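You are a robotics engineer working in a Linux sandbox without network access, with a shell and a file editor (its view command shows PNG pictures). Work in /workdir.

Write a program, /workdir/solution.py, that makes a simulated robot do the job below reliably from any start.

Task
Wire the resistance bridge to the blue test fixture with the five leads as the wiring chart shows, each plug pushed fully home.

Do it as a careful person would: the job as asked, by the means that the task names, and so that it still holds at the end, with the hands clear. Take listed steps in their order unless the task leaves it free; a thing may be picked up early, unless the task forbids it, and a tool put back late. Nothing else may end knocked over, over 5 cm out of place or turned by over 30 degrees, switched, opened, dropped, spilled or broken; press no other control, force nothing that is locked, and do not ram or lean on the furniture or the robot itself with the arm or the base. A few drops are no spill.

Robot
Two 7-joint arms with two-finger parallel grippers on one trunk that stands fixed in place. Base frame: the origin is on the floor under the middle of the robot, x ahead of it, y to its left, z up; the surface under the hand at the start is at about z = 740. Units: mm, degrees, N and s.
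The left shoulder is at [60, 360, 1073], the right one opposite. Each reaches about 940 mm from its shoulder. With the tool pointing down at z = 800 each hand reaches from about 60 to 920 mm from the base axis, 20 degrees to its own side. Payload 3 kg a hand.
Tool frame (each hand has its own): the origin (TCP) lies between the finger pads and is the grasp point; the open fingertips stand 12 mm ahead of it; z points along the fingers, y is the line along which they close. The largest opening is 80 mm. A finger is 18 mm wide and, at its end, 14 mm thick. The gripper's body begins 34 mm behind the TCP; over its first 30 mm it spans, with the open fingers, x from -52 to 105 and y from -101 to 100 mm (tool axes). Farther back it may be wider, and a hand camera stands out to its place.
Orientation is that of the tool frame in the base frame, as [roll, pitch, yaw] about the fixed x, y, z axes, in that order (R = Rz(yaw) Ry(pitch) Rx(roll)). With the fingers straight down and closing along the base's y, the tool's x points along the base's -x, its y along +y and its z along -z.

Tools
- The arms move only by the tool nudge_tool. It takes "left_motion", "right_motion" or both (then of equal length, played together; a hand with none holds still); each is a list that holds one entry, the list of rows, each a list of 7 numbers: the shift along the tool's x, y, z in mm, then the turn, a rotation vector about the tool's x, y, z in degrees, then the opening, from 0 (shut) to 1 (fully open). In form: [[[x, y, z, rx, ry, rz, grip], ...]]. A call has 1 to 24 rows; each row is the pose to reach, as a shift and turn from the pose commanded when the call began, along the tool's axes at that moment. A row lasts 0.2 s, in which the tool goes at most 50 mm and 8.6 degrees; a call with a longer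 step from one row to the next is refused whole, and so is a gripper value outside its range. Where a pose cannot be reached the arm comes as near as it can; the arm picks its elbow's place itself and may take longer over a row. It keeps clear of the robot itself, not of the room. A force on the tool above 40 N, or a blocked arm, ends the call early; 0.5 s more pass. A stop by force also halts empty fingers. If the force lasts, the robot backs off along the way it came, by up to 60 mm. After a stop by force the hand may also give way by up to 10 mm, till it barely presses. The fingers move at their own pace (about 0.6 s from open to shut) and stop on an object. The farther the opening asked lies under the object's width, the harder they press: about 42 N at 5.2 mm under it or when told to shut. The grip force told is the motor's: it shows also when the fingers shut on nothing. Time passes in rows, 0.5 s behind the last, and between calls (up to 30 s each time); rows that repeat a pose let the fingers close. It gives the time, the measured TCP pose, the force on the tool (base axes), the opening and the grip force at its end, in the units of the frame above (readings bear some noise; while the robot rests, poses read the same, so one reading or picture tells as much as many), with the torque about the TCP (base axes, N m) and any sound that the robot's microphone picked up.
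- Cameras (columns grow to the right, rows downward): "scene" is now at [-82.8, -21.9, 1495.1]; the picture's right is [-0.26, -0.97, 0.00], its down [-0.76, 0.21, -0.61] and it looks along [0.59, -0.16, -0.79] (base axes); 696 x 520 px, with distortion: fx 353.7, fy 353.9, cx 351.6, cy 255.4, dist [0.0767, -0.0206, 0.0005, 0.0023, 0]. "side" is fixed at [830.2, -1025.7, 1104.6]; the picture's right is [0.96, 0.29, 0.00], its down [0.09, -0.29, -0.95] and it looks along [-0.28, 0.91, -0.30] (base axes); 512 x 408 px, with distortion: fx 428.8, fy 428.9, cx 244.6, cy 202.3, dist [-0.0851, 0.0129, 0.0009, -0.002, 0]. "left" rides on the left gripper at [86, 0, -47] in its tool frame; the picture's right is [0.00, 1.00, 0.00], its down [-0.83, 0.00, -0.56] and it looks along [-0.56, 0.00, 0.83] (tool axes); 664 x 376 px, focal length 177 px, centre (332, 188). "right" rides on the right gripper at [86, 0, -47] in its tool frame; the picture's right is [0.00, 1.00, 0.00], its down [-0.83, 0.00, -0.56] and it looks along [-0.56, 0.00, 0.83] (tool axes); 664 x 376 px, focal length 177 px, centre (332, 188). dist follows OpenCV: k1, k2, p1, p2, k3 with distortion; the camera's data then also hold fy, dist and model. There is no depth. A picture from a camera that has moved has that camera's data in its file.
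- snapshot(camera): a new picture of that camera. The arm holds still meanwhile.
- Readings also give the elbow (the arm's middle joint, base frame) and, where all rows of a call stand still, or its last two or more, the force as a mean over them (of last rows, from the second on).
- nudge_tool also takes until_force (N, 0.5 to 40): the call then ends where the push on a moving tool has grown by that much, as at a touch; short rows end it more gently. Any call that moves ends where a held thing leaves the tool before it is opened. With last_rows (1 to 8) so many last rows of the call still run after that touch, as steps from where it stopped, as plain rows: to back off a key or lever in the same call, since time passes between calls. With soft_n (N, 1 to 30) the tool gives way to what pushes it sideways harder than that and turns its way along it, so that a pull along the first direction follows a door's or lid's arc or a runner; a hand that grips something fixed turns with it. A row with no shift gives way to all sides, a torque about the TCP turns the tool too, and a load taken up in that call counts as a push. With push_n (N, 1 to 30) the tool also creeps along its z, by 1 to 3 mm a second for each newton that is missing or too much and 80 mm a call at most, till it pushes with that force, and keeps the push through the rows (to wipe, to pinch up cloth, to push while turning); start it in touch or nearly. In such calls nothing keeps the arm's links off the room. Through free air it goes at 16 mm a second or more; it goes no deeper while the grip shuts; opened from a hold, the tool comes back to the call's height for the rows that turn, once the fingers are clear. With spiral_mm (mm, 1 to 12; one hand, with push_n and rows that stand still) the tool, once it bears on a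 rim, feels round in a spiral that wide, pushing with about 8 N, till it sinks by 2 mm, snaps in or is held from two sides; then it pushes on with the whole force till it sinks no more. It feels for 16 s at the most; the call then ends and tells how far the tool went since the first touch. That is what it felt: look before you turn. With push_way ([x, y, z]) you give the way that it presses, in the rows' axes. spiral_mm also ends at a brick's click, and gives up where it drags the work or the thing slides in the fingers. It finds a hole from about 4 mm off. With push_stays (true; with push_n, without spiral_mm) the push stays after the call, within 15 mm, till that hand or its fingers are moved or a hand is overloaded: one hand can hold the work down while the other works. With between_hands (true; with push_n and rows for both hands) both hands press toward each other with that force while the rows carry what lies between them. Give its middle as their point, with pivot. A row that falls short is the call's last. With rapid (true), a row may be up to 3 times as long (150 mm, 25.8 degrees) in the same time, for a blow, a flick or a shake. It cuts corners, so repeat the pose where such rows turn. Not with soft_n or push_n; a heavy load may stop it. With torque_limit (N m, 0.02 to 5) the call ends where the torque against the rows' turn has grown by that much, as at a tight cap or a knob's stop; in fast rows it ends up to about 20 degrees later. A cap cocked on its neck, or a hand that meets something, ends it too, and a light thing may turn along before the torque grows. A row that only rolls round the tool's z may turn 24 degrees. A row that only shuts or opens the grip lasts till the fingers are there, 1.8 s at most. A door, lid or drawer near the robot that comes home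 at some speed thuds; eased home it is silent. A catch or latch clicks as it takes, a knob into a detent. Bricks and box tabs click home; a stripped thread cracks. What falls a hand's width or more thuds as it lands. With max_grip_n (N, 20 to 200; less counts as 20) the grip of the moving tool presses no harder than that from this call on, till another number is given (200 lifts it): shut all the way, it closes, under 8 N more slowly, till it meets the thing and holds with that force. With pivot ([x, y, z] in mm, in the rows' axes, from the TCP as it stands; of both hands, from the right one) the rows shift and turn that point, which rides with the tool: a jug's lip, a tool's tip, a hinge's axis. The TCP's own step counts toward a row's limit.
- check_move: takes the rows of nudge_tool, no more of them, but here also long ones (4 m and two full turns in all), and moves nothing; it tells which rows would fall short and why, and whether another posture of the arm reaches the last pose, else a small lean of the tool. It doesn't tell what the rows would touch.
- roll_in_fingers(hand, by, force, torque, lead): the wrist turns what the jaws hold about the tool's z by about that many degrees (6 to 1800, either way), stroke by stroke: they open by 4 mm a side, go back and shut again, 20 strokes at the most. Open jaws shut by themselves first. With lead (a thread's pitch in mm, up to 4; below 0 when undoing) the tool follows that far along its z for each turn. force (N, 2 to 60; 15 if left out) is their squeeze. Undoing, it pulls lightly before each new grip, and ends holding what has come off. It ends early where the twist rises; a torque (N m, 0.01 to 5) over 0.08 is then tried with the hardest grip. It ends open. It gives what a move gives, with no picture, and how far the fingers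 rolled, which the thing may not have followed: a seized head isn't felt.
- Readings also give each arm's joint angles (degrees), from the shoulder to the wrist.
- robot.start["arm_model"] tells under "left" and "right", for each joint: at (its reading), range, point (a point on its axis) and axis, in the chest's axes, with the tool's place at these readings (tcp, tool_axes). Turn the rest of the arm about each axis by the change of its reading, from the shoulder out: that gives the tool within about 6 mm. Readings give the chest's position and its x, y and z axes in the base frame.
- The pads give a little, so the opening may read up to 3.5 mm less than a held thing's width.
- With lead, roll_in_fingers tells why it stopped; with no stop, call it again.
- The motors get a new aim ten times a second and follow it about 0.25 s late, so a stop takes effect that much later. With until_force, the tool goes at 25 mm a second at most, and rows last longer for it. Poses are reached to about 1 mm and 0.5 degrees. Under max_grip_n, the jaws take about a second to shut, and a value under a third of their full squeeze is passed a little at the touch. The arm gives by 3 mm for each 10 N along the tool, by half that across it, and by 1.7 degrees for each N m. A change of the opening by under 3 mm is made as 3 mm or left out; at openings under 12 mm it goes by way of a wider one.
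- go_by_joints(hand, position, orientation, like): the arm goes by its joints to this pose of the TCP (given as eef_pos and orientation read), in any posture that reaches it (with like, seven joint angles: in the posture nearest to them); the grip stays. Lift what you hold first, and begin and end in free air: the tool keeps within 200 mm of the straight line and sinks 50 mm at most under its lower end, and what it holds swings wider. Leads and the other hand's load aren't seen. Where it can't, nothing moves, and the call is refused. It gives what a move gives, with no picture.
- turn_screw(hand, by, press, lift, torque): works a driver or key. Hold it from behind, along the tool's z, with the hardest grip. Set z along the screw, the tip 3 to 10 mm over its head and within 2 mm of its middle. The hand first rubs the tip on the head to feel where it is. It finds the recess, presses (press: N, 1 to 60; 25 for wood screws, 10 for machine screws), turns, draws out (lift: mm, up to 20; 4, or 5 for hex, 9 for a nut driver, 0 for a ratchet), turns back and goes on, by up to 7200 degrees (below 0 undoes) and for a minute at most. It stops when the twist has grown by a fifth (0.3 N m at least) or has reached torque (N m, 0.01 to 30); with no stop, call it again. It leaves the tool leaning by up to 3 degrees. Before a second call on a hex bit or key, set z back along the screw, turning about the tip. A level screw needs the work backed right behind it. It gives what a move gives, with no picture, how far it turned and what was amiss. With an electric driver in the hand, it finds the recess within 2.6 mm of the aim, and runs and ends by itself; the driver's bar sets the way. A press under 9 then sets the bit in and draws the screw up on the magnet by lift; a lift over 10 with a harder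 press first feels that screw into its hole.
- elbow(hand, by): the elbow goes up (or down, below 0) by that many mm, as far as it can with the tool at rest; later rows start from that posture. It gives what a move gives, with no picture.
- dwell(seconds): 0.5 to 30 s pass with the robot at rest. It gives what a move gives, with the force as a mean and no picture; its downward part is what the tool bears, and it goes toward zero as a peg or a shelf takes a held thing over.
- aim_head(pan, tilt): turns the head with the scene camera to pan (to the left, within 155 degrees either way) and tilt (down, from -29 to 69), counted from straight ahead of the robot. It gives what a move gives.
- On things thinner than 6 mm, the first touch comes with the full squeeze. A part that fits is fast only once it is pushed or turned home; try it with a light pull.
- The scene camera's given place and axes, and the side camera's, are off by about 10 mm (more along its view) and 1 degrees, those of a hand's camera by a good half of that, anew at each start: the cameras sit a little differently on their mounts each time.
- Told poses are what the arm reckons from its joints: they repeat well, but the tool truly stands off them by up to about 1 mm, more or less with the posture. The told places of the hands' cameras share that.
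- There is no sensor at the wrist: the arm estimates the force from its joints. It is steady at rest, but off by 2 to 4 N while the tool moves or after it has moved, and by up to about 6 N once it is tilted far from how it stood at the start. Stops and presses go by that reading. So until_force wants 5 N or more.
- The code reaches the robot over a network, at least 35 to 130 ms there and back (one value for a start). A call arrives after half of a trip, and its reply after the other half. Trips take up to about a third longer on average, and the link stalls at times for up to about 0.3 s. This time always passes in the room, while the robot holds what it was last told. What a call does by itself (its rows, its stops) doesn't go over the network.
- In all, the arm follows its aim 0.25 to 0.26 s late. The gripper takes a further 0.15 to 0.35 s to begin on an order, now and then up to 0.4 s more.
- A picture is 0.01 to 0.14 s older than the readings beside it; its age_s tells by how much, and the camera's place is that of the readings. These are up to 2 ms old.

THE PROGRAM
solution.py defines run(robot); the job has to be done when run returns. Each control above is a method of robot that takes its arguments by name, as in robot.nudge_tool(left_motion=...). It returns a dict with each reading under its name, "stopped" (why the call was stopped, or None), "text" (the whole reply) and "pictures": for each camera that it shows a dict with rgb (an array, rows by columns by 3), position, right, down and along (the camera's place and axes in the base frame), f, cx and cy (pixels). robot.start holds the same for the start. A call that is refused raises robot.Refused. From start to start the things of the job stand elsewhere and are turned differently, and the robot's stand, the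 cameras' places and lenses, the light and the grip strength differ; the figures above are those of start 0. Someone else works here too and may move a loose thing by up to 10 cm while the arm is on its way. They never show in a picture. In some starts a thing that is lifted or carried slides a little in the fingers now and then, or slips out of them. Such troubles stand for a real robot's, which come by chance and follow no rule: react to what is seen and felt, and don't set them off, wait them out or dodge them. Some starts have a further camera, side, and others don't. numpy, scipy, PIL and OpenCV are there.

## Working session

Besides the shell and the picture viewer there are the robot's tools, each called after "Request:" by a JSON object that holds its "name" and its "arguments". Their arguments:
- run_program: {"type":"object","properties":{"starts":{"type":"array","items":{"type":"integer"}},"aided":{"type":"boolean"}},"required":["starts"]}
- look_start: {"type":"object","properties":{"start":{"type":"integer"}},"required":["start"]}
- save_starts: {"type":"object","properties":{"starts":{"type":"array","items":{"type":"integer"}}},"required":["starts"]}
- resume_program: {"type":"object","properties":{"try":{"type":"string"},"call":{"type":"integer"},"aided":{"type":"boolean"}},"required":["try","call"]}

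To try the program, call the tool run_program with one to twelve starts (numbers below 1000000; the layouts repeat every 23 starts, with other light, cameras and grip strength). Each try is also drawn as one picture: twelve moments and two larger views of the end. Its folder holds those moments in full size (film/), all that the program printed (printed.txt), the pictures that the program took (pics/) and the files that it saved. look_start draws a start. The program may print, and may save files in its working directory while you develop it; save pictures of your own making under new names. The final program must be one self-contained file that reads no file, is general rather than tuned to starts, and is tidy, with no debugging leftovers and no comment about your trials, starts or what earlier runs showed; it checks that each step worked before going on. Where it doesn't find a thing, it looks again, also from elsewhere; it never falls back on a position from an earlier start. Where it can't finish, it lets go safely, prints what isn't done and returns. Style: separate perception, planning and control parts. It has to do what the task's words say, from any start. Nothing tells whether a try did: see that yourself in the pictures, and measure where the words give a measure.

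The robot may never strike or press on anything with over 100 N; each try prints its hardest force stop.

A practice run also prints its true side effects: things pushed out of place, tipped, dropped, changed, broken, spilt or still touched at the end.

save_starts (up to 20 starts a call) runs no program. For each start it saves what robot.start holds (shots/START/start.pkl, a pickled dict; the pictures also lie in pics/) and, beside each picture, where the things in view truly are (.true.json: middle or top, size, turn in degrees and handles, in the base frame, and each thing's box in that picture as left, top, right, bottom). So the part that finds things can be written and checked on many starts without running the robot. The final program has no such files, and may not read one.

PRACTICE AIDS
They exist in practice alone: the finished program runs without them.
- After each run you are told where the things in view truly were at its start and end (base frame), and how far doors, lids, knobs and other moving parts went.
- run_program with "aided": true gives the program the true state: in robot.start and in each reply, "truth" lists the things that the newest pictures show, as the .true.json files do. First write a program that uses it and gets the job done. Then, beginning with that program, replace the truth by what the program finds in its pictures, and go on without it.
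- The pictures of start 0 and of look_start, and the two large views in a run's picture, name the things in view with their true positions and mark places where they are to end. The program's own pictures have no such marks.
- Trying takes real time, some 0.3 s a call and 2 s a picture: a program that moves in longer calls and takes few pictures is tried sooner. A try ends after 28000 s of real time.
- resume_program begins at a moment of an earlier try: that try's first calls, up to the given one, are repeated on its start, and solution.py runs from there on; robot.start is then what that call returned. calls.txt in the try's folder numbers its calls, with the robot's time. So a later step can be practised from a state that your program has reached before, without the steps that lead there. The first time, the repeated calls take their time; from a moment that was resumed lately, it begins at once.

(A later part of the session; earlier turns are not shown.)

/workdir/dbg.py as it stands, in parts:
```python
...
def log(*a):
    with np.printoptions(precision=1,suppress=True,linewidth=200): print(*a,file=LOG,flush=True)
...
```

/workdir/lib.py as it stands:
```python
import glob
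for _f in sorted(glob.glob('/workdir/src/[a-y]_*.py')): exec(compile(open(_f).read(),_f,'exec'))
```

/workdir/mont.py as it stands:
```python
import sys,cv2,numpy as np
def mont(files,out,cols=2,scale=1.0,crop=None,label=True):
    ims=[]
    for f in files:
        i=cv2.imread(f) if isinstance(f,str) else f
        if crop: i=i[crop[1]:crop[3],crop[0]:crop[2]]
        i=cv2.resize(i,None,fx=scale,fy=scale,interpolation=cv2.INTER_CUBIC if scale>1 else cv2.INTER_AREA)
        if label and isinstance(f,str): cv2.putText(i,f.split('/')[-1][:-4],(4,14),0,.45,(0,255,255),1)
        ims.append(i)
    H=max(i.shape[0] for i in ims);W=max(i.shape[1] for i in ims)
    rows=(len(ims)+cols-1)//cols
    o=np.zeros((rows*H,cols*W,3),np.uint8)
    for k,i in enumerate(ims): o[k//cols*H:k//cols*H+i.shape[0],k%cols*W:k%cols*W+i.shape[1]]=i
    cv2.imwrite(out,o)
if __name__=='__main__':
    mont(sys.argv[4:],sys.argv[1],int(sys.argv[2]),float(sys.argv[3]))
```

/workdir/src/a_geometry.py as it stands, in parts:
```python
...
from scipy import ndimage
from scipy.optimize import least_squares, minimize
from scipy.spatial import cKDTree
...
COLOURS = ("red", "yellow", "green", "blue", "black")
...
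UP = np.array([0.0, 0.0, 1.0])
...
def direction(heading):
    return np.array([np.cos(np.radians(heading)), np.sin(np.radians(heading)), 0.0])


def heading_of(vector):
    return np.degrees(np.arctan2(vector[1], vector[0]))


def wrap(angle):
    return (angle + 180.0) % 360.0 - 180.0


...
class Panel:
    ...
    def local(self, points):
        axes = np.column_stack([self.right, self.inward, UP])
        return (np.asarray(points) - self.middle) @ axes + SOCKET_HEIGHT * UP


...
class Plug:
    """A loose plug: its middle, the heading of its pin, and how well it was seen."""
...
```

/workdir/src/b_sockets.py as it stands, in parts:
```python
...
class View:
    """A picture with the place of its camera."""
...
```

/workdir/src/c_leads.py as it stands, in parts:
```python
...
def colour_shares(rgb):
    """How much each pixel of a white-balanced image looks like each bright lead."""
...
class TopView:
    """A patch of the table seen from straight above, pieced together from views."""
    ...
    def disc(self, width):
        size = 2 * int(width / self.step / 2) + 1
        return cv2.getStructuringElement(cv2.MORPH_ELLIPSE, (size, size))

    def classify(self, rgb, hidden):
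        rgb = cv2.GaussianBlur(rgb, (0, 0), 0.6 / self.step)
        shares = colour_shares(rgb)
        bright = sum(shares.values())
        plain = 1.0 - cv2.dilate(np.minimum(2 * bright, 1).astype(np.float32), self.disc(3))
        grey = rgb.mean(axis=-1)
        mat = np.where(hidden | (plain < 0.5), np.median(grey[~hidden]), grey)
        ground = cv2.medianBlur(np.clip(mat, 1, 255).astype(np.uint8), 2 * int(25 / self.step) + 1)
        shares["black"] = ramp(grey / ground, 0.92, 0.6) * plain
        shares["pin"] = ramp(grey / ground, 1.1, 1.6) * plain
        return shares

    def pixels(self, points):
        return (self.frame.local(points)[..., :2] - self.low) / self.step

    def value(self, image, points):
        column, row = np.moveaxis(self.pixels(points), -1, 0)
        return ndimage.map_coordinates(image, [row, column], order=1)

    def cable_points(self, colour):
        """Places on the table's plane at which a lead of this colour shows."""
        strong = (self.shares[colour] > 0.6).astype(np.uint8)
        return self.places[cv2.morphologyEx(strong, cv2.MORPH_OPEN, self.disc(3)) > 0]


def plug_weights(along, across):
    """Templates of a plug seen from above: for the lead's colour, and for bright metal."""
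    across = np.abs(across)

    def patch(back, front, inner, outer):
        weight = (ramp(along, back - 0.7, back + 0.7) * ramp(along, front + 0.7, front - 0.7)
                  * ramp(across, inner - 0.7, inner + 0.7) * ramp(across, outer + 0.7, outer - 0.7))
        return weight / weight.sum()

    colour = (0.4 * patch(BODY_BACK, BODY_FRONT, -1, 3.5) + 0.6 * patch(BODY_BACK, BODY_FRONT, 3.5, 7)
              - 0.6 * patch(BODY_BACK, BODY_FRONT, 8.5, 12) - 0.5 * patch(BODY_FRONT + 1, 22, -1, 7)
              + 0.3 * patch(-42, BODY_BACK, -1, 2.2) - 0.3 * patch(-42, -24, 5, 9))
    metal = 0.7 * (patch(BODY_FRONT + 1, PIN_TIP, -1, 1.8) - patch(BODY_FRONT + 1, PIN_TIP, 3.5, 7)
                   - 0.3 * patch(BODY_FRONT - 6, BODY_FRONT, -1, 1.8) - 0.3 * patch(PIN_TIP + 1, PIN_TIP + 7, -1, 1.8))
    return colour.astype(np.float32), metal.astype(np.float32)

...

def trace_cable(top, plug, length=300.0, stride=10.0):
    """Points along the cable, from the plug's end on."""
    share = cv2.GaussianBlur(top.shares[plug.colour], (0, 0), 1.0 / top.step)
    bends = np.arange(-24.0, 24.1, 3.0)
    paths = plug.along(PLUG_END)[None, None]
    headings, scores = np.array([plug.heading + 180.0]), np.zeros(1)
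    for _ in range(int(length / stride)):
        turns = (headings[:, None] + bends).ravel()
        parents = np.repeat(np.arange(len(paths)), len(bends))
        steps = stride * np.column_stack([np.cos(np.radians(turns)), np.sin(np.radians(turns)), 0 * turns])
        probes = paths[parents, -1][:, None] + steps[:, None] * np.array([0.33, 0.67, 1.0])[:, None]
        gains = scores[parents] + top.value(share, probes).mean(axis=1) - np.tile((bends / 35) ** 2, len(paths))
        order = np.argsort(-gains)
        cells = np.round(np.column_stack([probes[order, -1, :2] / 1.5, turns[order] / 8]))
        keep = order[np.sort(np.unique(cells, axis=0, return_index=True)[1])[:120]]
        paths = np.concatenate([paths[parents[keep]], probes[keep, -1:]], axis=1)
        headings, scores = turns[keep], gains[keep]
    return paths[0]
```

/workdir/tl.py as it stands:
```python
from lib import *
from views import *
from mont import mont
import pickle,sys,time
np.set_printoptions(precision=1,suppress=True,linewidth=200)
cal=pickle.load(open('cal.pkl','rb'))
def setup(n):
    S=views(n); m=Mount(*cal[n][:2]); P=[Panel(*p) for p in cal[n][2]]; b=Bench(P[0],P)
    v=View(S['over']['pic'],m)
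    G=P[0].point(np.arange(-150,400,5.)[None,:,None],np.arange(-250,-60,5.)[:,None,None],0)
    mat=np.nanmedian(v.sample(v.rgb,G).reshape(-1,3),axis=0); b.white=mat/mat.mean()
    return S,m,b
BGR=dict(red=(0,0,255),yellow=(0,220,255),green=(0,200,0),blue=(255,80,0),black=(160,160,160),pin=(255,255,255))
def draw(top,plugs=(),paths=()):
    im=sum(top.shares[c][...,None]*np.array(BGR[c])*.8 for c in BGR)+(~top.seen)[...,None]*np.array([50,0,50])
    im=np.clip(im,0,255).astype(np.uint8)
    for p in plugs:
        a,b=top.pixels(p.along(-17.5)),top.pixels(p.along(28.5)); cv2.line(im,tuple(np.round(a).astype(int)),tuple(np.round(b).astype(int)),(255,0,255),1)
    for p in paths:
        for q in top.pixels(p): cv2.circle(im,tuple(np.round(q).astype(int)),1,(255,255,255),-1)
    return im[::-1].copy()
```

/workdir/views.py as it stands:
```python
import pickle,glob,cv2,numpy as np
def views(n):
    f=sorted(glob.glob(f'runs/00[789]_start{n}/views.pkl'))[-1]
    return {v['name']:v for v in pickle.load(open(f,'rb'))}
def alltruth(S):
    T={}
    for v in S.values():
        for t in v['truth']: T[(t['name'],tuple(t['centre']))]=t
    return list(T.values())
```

View /workdir/v/a.png

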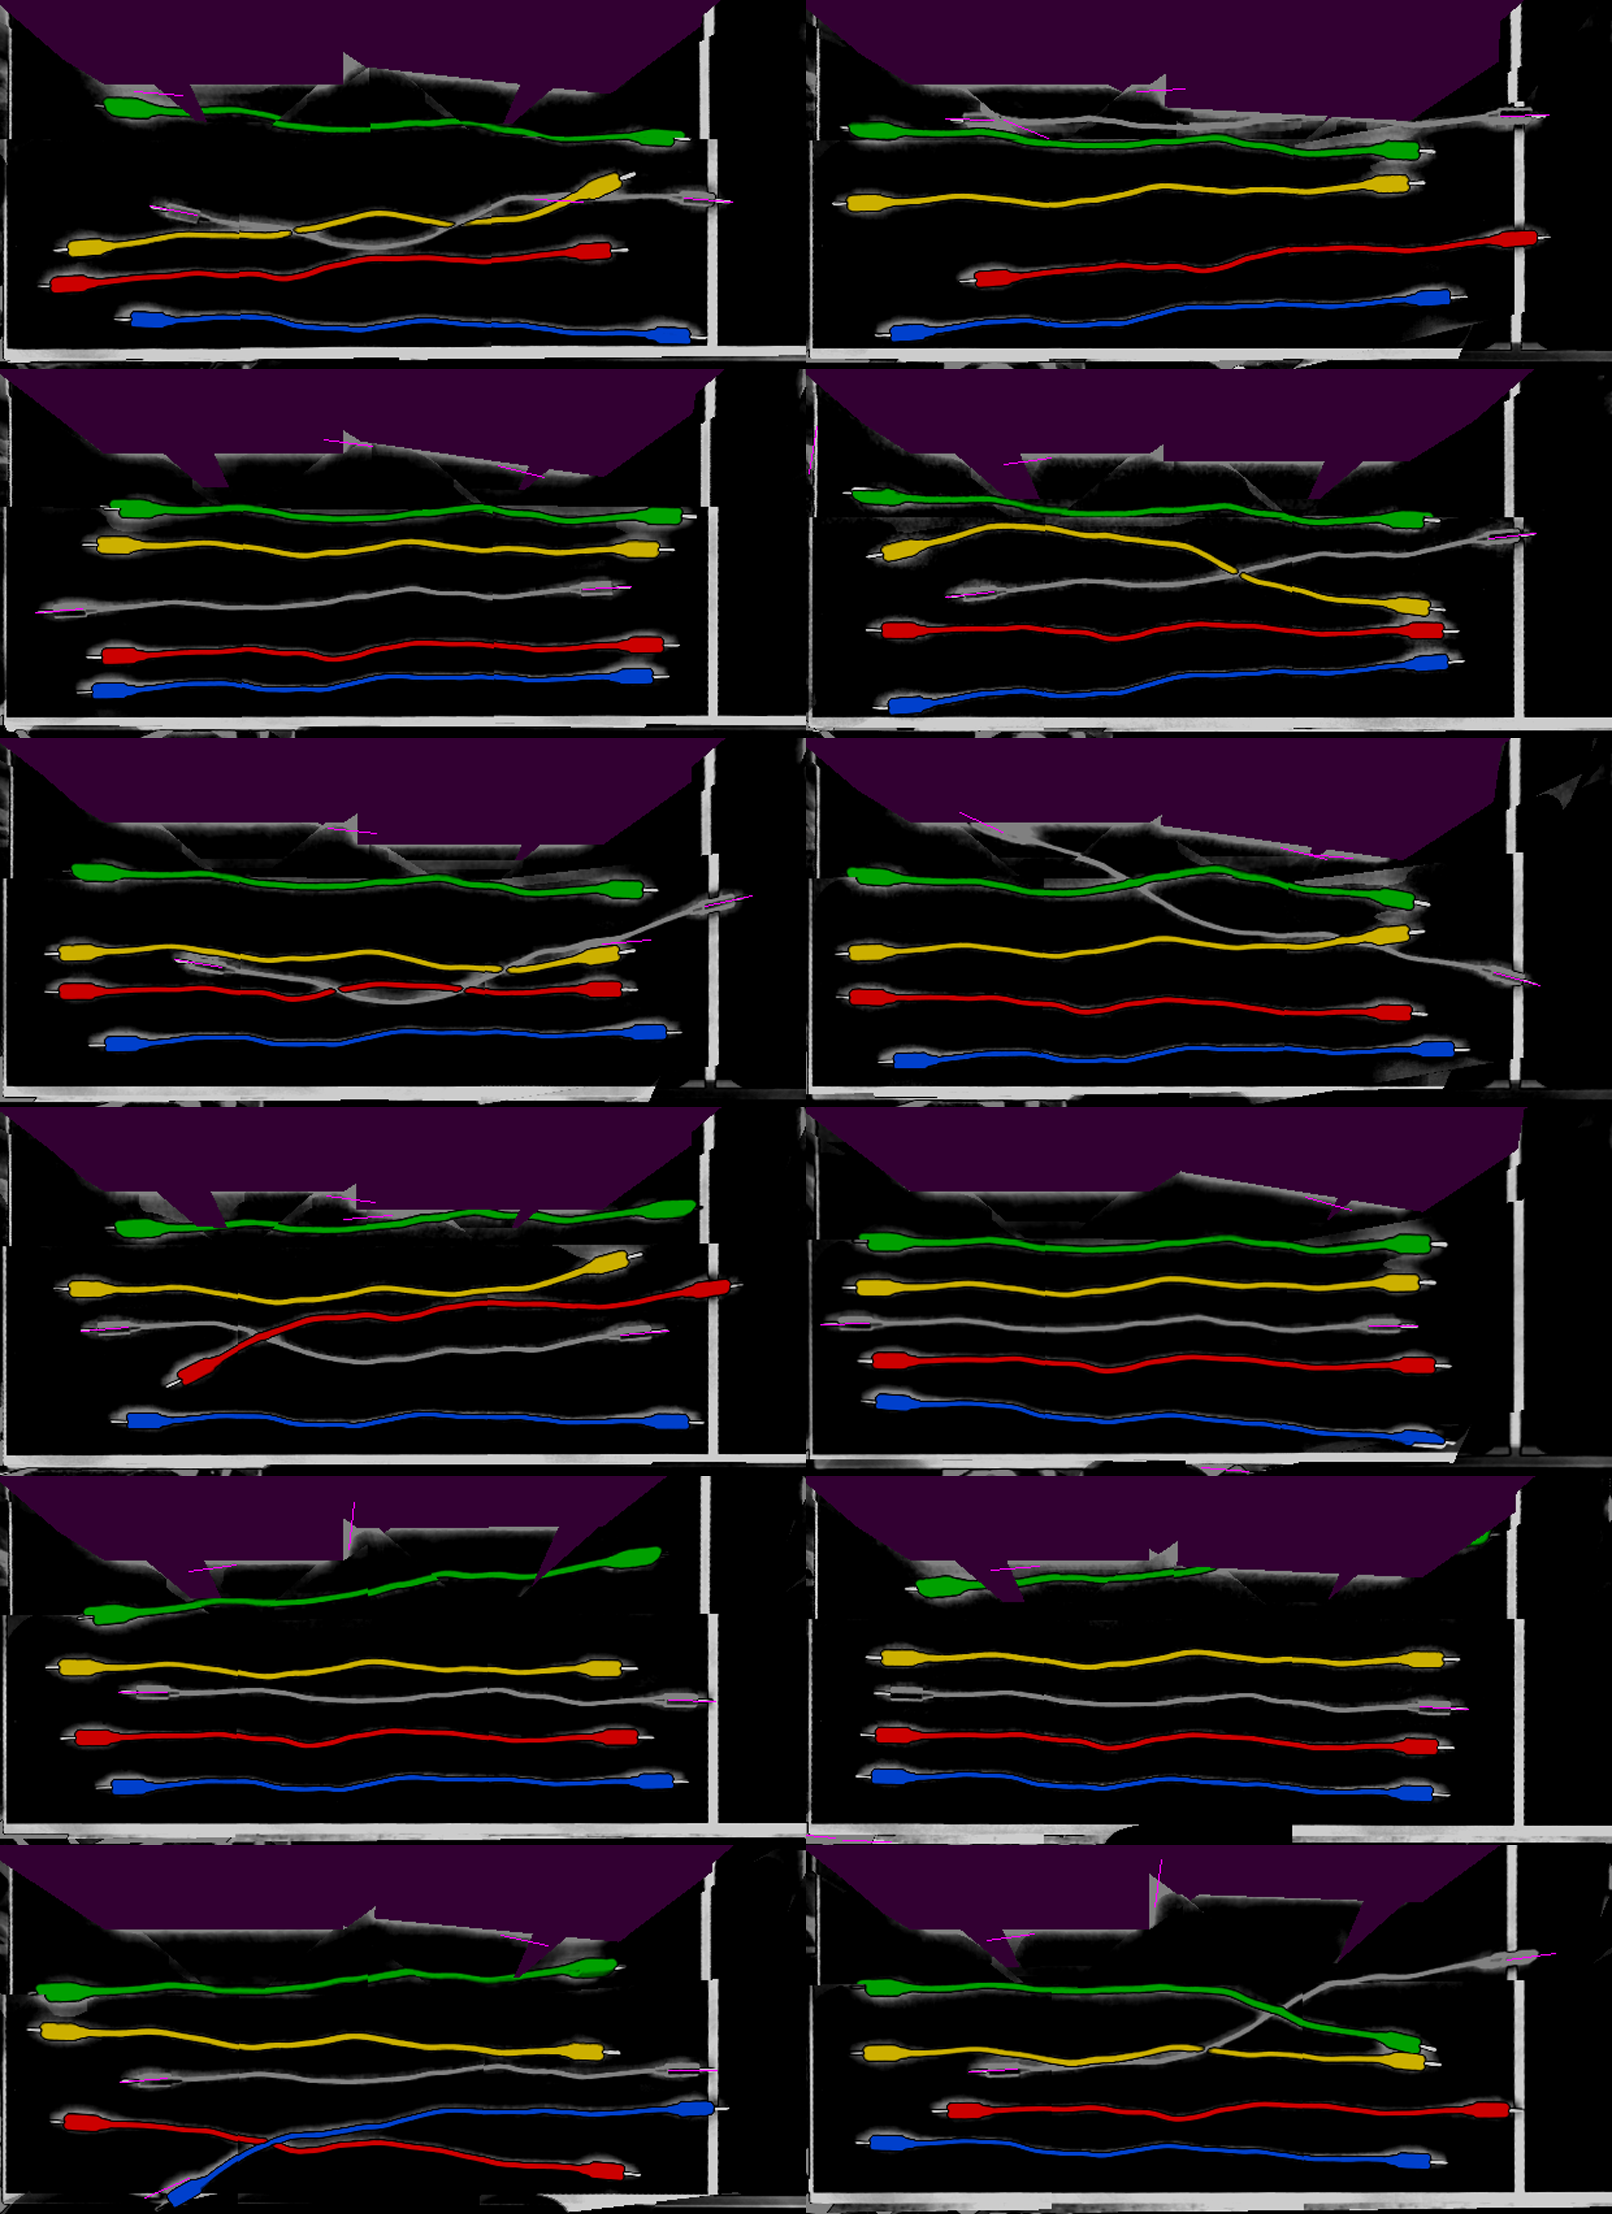

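```bash
cd /workdir && python - <<'E'
p='/workdir/src/c_leads.py'; s=open(p).read()
a=s.index("    def classify"); b=s.index("def trace_cable")
s=s[:a]+'''    def classify(self, rgb, hidden):
        rgb = cv2.GaussianBlur(rgb, (0, 0), 0.6 / self.step) + 1.0
        shares = colour_shares(rgb)
        lightest, darkest = rgb.max(axis=-1), rgb.min(axis=-1)
        other = hidden | (sum(shares.values()) > 0.3)
        mat = np.where(other, np.median(lightest[~other]), lightest)
        ground = cv2.medianBlur(np.clip(mat, 1, 255).astype(np.uint8), 2 * int(25 / self.step) + 1)
        shares["black"] = np.clip(np.log(ground / lightest) / 0.35, -0.2, 2.0)
        shares["pin"] = np.clip(np.log(darkest / ground) / 0.5, -0.4, 1.5)
        return shares

    def pixels(self, points):
        return (self.frame.local(points)[..., :2] - self.low) / self.step

    def value(self, image, points):
        column, row = np.moveaxis(self.pixels(points), -1, 0)
        return ndimage.map_coordinates(image, [row, column], order=1)

    def lead_mask(self, colour):
        """Where a lead of this colour shows.  Black must stand out from shadows."""
        share = self.shares[colour]
        if colour == "black":
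            share = cv2.morphologyEx(share, cv2.MORPH_TOPHAT, self.disc(17))
        return cv2.morphologyEx((share > 0.6).astype(np.uint8), cv2.MORPH_OPEN, self.disc(2.5)) > 0


# What tells a plug from above.  Each cue is a strip that has to stand out against one or two
# others; a strip is (back, front, from, to) along and across the plug.
PLUG_CUES = (
    ("lead", (-16, 9, 3.5, 6), [(-16, 9, 8, 10)]),
    ("lead", (-16, 9, -6, -3.5), [(-16, 9, -10, -8)]),
    ("lead", (5, 9, -5, 5), [(12, 16, -5, 5)]),
    ("lead", (-16.5, -12, -6, 6), [(-29, -23, 5, 7), (-29, -23, -7, -5)]),
    ("lead", (-40, -22, -1, 1), [(-40, -26, 5, 7), (-40, -26, -7, -5)]),
    ("pin", (12.5, 26, -0.8, 0.8), [(12.5, 26, 3.5, 5.5), (12.5, 26, -5.5, -3.5)]),
)


def plug_scores(top, colour, middles, headings):
    """How much it looks as if a plug lay at each of these poses, from 0 to 1."""
    columns, rows = top.pixels(middles).T[:, :, None].astype(np.float32)
    angles = np.radians(headings - heading_of(top.frame.right))[:, None].astype(np.float32)
    cos, sin = np.cos(angles) / top.step, np.sin(angles) / top.step

    def mean(image, strip):
        along, across = (grid.ravel().astype(np.float32) for grid in
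                         np.meshgrid(np.linspace(*strip[:2], 5), np.linspace(*strip[2:], 4)))
        return cv2.remap(image, columns + along * cos - across * sin, rows + along * sin + across * cos,
                         cv2.INTER_LINEAR).mean(axis=1)

    logs = []
    for kind, strip, others in PLUG_CUES:
        image = top.shares[colour if kind == "lead" else kind]
        contrasts = [mean(image, strip) - mean(image, other) for other in others]
        contrast = (np.min(contrasts, axis=0) + np.mean(contrasts, axis=0)) / 2
        logs.append(np.log(0.04 + np.tanh(1.3 * np.maximum(contrast, 0))))
    return np.exp(np.mean(logs, axis=0))


def refine_plug(top, plug):
    """The best pose near that of the plug, with its score."""
    grid = np.array(list(itertools.product(range(-3, 4), repeat=3)), float)
    for size in (1.0, 0.4, 0.2):
        middles = plug.along(size * 1.5 * grid[:, :1]) + size * 0.7 * grid[:, 1:2] * direction(plug.heading + 90)
        headings = plug.heading + size * 2.0 * grid[:, 2]
        scores = plug_scores(top, plug.colour, middles, headings)
        best = np.argmax(scores)
        plug = Plug(plug.colour, middles[best], wrap(headings[best]), float(scores[best]))
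    return plug


def find_plugs(top, colour, count):
    """The best few matches for a loose plug of this colour, best first."""
    stride = max(1, round(2.0 / top.step))
    body = cv2.GaussianBlur(top.shares[colour], (0, 0), 4.0 / top.step)[::stride, ::stride]
    seeds = top.places[::stride, ::stride][body > (0.3 if colour == "black" else 0.6)][:30000] + UP
    if len(seeds) == 0:
        return []
    headings = np.arange(0.0, 360.0, 10.0)
    scores = np.array([plug_scores(top, colour, seeds, np.full(len(seeds), heading)) for heading in headings])
    best, plugs = scores.max(axis=0), []
    while len(plugs) < count + 3 and best.max() > 0.1:
        peak = np.argmax(best)
        plugs.append(refine_plug(top, Plug(colour, seeds[peak], headings[np.argmax(scores[:, peak])])))
        best[np.linalg.norm(seeds - seeds[peak], axis=1) < 25] = 0
    return sorted(plugs, key=lambda plug: -plug.score)[:count]


'''+s[b:]
s=s.replace("share = cv2.GaussianBlur(top.shares[plug.colour], (0, 0), 1.0 / top.step)","share = cv2.GaussianBlur(top.lead_mask(plug.colour).astype(np.float32), (0, 0), 1.5 / top.step)")
open(p,'w').write(s)
p='/workdir/src/a_geometry.py'; s=open(p).read()
s=s.replace("least_squares, minimize","least_squares")
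open(p,'w').write(s)
p='/workdir/tl.py'; s=open(p).read()
s=s.replace("top.shares[c][...,None]*np.array(BGR[c])*.8 for c in BGR)","top.lead_mask(c)[...,None]*np.array(BGR[c])*.8 for c in COLOURS)")
open(p,'w').write(s)
E
cat > t13.py <<'E'
from tl import *
ims=[];M=[]
for n in range(23):
  S,m,b=setup(n); T=alltruth(S); t0=time.time()
  top=TopView([View(S[k]['pic'],m) for k in ('t0','t1','t2','over')],b,(-215,-275),(560,80),1.25)
  s=''
  for c in COLOURS:
    P=find_plugs(top,c,4); good=[];bad=[0]; s+=' | '+c[:3]
    for p in P:
        t=min([t for t in T if t['name']==c+' banana plug'],key=lambda t:np.linalg.norm(t['centre']-p.middle))
        d=p.middle-t['centre']; e=np.array([d@direction(p.heading),d@direction(p.heading+90),(p.heading-t['yaw'])%180-90])
        ok=(np.abs(e)<(8,4,8)).all(); (good if ok else bad).append(p.score)
        if ok: s+=' %.2f'%p.score+(f'{e}' if (np.abs(e)>(5,2.5,3.5)).any() else '')
    s+=' (%.2f)'%max(bad)+(' MISS' if len(good)<2 or min(good)<max(bad) else '')
  print(n,s,'%.1f'%(time.time()-t0))
  if len(good)<2 or min(good)<max(bad)+.2: ims.append(draw(top,P))
mont(ims[:8],'v/a.png',2,1.3)
E
python t13.py
```

```text
0  | red 0.90 0.86 (0.32) | yel 0.89 0.88 (0.30) | gre 0.84 0.61[ 6.3 -2.4 -2.4] (0.33) | blu 0.90 0.89 (0.38) | bla 0.89 0.74 (0.63) 1.3
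1  | red 0.90 0.90 (0.33) | yel 0.90 0.88 (0.32) | gre 0.90 0.85 (0.34) | blu 0.90 0.80[ 5.3 -0.7 -1.4] (0.43) | bla 0.90 0.85 (0.49) 1.2
2  | red 0.91 0.88 (0.32) | yel 0.89 0.88 (0.32) | gre 0.67 (0.52) MISS | blu 0.90 0.89 (0.33) | bla 0.90 (0.59) MISS 1.1
3  | red 0.90 0.85 (0.36) | yel 0.89 0.88 (0.31) | gre 0.88 0.67[ 7.   0.4 -3. ] (0.40) | blu 0.90 0.89 (0.32) | bla (0.65) MISS 1.2
4  | red 0.90 0.90 (0.34) | yel 0.89 0.88 (0.34) | gre 0.89 0.80 (0.33) | blu 0.90 0.89 (0.32) | bla 0.95 0.73 (0.56) 1.2
5  | red 0.89 0.86 (0.32) | yel 0.85 0.75 (0.35) | gre 0.88 (0.50) MISS | blu 0.89 0.73 (0.35) | bla 0.93 0.77 (0.57) 1.2
6  | red 0.91 0.89 (0.35) | yel 0.90 0.89 (0.32) | gre 0.87 (0.57) MISS | blu 0.90 0.89 (0.35) | bla 0.90 0.87 (0.58) 1.2
7  | red 0.89 0.78 (0.37) | yel 0.89 0.89 (0.32) | gre 0.74 0.43[-0.8 -3.9 -7.6] (0.39) | blu 0.89 0.85 (0.37) | bla 0.82 0.80[ 0.3 -0.8 -3.6] (0.60) 1.2
8  | red 0.91 0.87 (0.39) | yel 0.90 0.89 (0.31) | gre 0.88 0.63[ 7.1 -0.7 -1.8] (0.34) | blu 0.90 0.89 (0.32) | bla 0.80 0.74 (0.60) 1.2
9  | red 0.90 0.87 (0.32) | yel 0.89 0.88 (0.35) | gre 0.90 0.49 (0.38) | blu 0.90 0.90[2.2 2.7 1.2] (0.35) | bla 0.83 (0.57) MISS 1.2
10  | red 0.89 0.82 (0.36) | yel 0.89 0.88 (0.32) | gre 0.66[ 7.  -1.7 -2.6] 0.40 (0.35) | blu 0.90 0.88 (0.32) | bla 0.89 0.87 (0.53) 1.2
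11  | red 0.90 0.89 (0.34) | yel 0.89 0.87 (0.32) | gre 0.85 0.79 (0.32) | blu 0.87 0.53[ 5.  -0.9 -3.8] (0.39) | bla 0.88 0.75 (0.66) 1.2
12  | red 0.90 0.90 (0.31) | yel 0.91 0.88 (0.34) | gre 0.76 0.52[7.2 0.3 2.2] (0.33) | blu 0.89 0.87 (0.32) | bla 0.93 0.91 (0.54) 1.2
13  | red 0.91 0.90 (0.34) | yel 0.90 0.90 (0.31) | gre 0.68[ 6.9 -1.6 -2.6] (0.31) MISS | blu 0.90 0.90 (0.35) | bla 0.93 0.90 (0.62) 1.2
14  | red 0.90 0.87 (0.37) | yel 0.90 0.86 (0.33) | gre 0.65 0.59 (0.33) | blu 0.85 0.53 (0.34) | bla 0.81 0.76 (0.69) 1.2
15  | red 0.90 0.85 (0.31) | yel 0.90 0.86 (0.39) | gre 0.90 0.80 (0.43) | blu 0.91 0.88 (0.35) | bla 0.79 (0.63) MISS 1.3
16  | red 0.90 0.88 (0.33) | yel 0.90 0.87 (0.34) | gre 0.88 (0.42) MISS | blu 0.90 0.85 (0.35) | bla 0.95 0.88 (0.59) 1.3
17  | red 0.90 0.89 (0.35) | yel 0.88 0.88 (0.35) | gre 0.54 (0.31) MISS | blu 0.90 0.76 (0.31) | bla 0.78 0.78 (0.58) 1.2
18  | red 0.90 0.88 (0.35) | yel 0.90 0.89 (0.31) | gre 0.82 0.41[7.9 0.7 1. ] (0.34) | blu 0.89 0.76 (0.39) | bla 0.92 0.86 (0.49) 1.2
19  | red 0.89 0.87 (0.34) | yel 0.90 0.88 (0.33) | gre 0.86 0.44[6.9 1.4 3.6] (0.43) | blu 0.90 0.88 (0.38) | bla 0.96 0.90 (0.57) 1.2
20  | red 0.90 0.90 (0.33) | yel 0.86 (0.43) MISS | gre 0.86 0.84 (0.37) | blu 0.90 0.89 (0.00) | bla 0.91 0.83 (0.58) 1.2
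21  | red 0.90 0.84 (0.37) | yel 0.90 0.90 (0.31) | gre 0.88 0.87 (0.41) | blu 0.90 0.89 (0.38) | bla 0.93 0.91 (0.54) 1.3
22  | red 0.90 0.86 (0.34) | yel 0.90 0.87 (0.34) | gre 0.82 0.62[ 7.2 -1.4 -1.8] (0.38) | blu 0.89 0.86 (0.32) | bla 0.91 0.88 (0.55) 1.2
```

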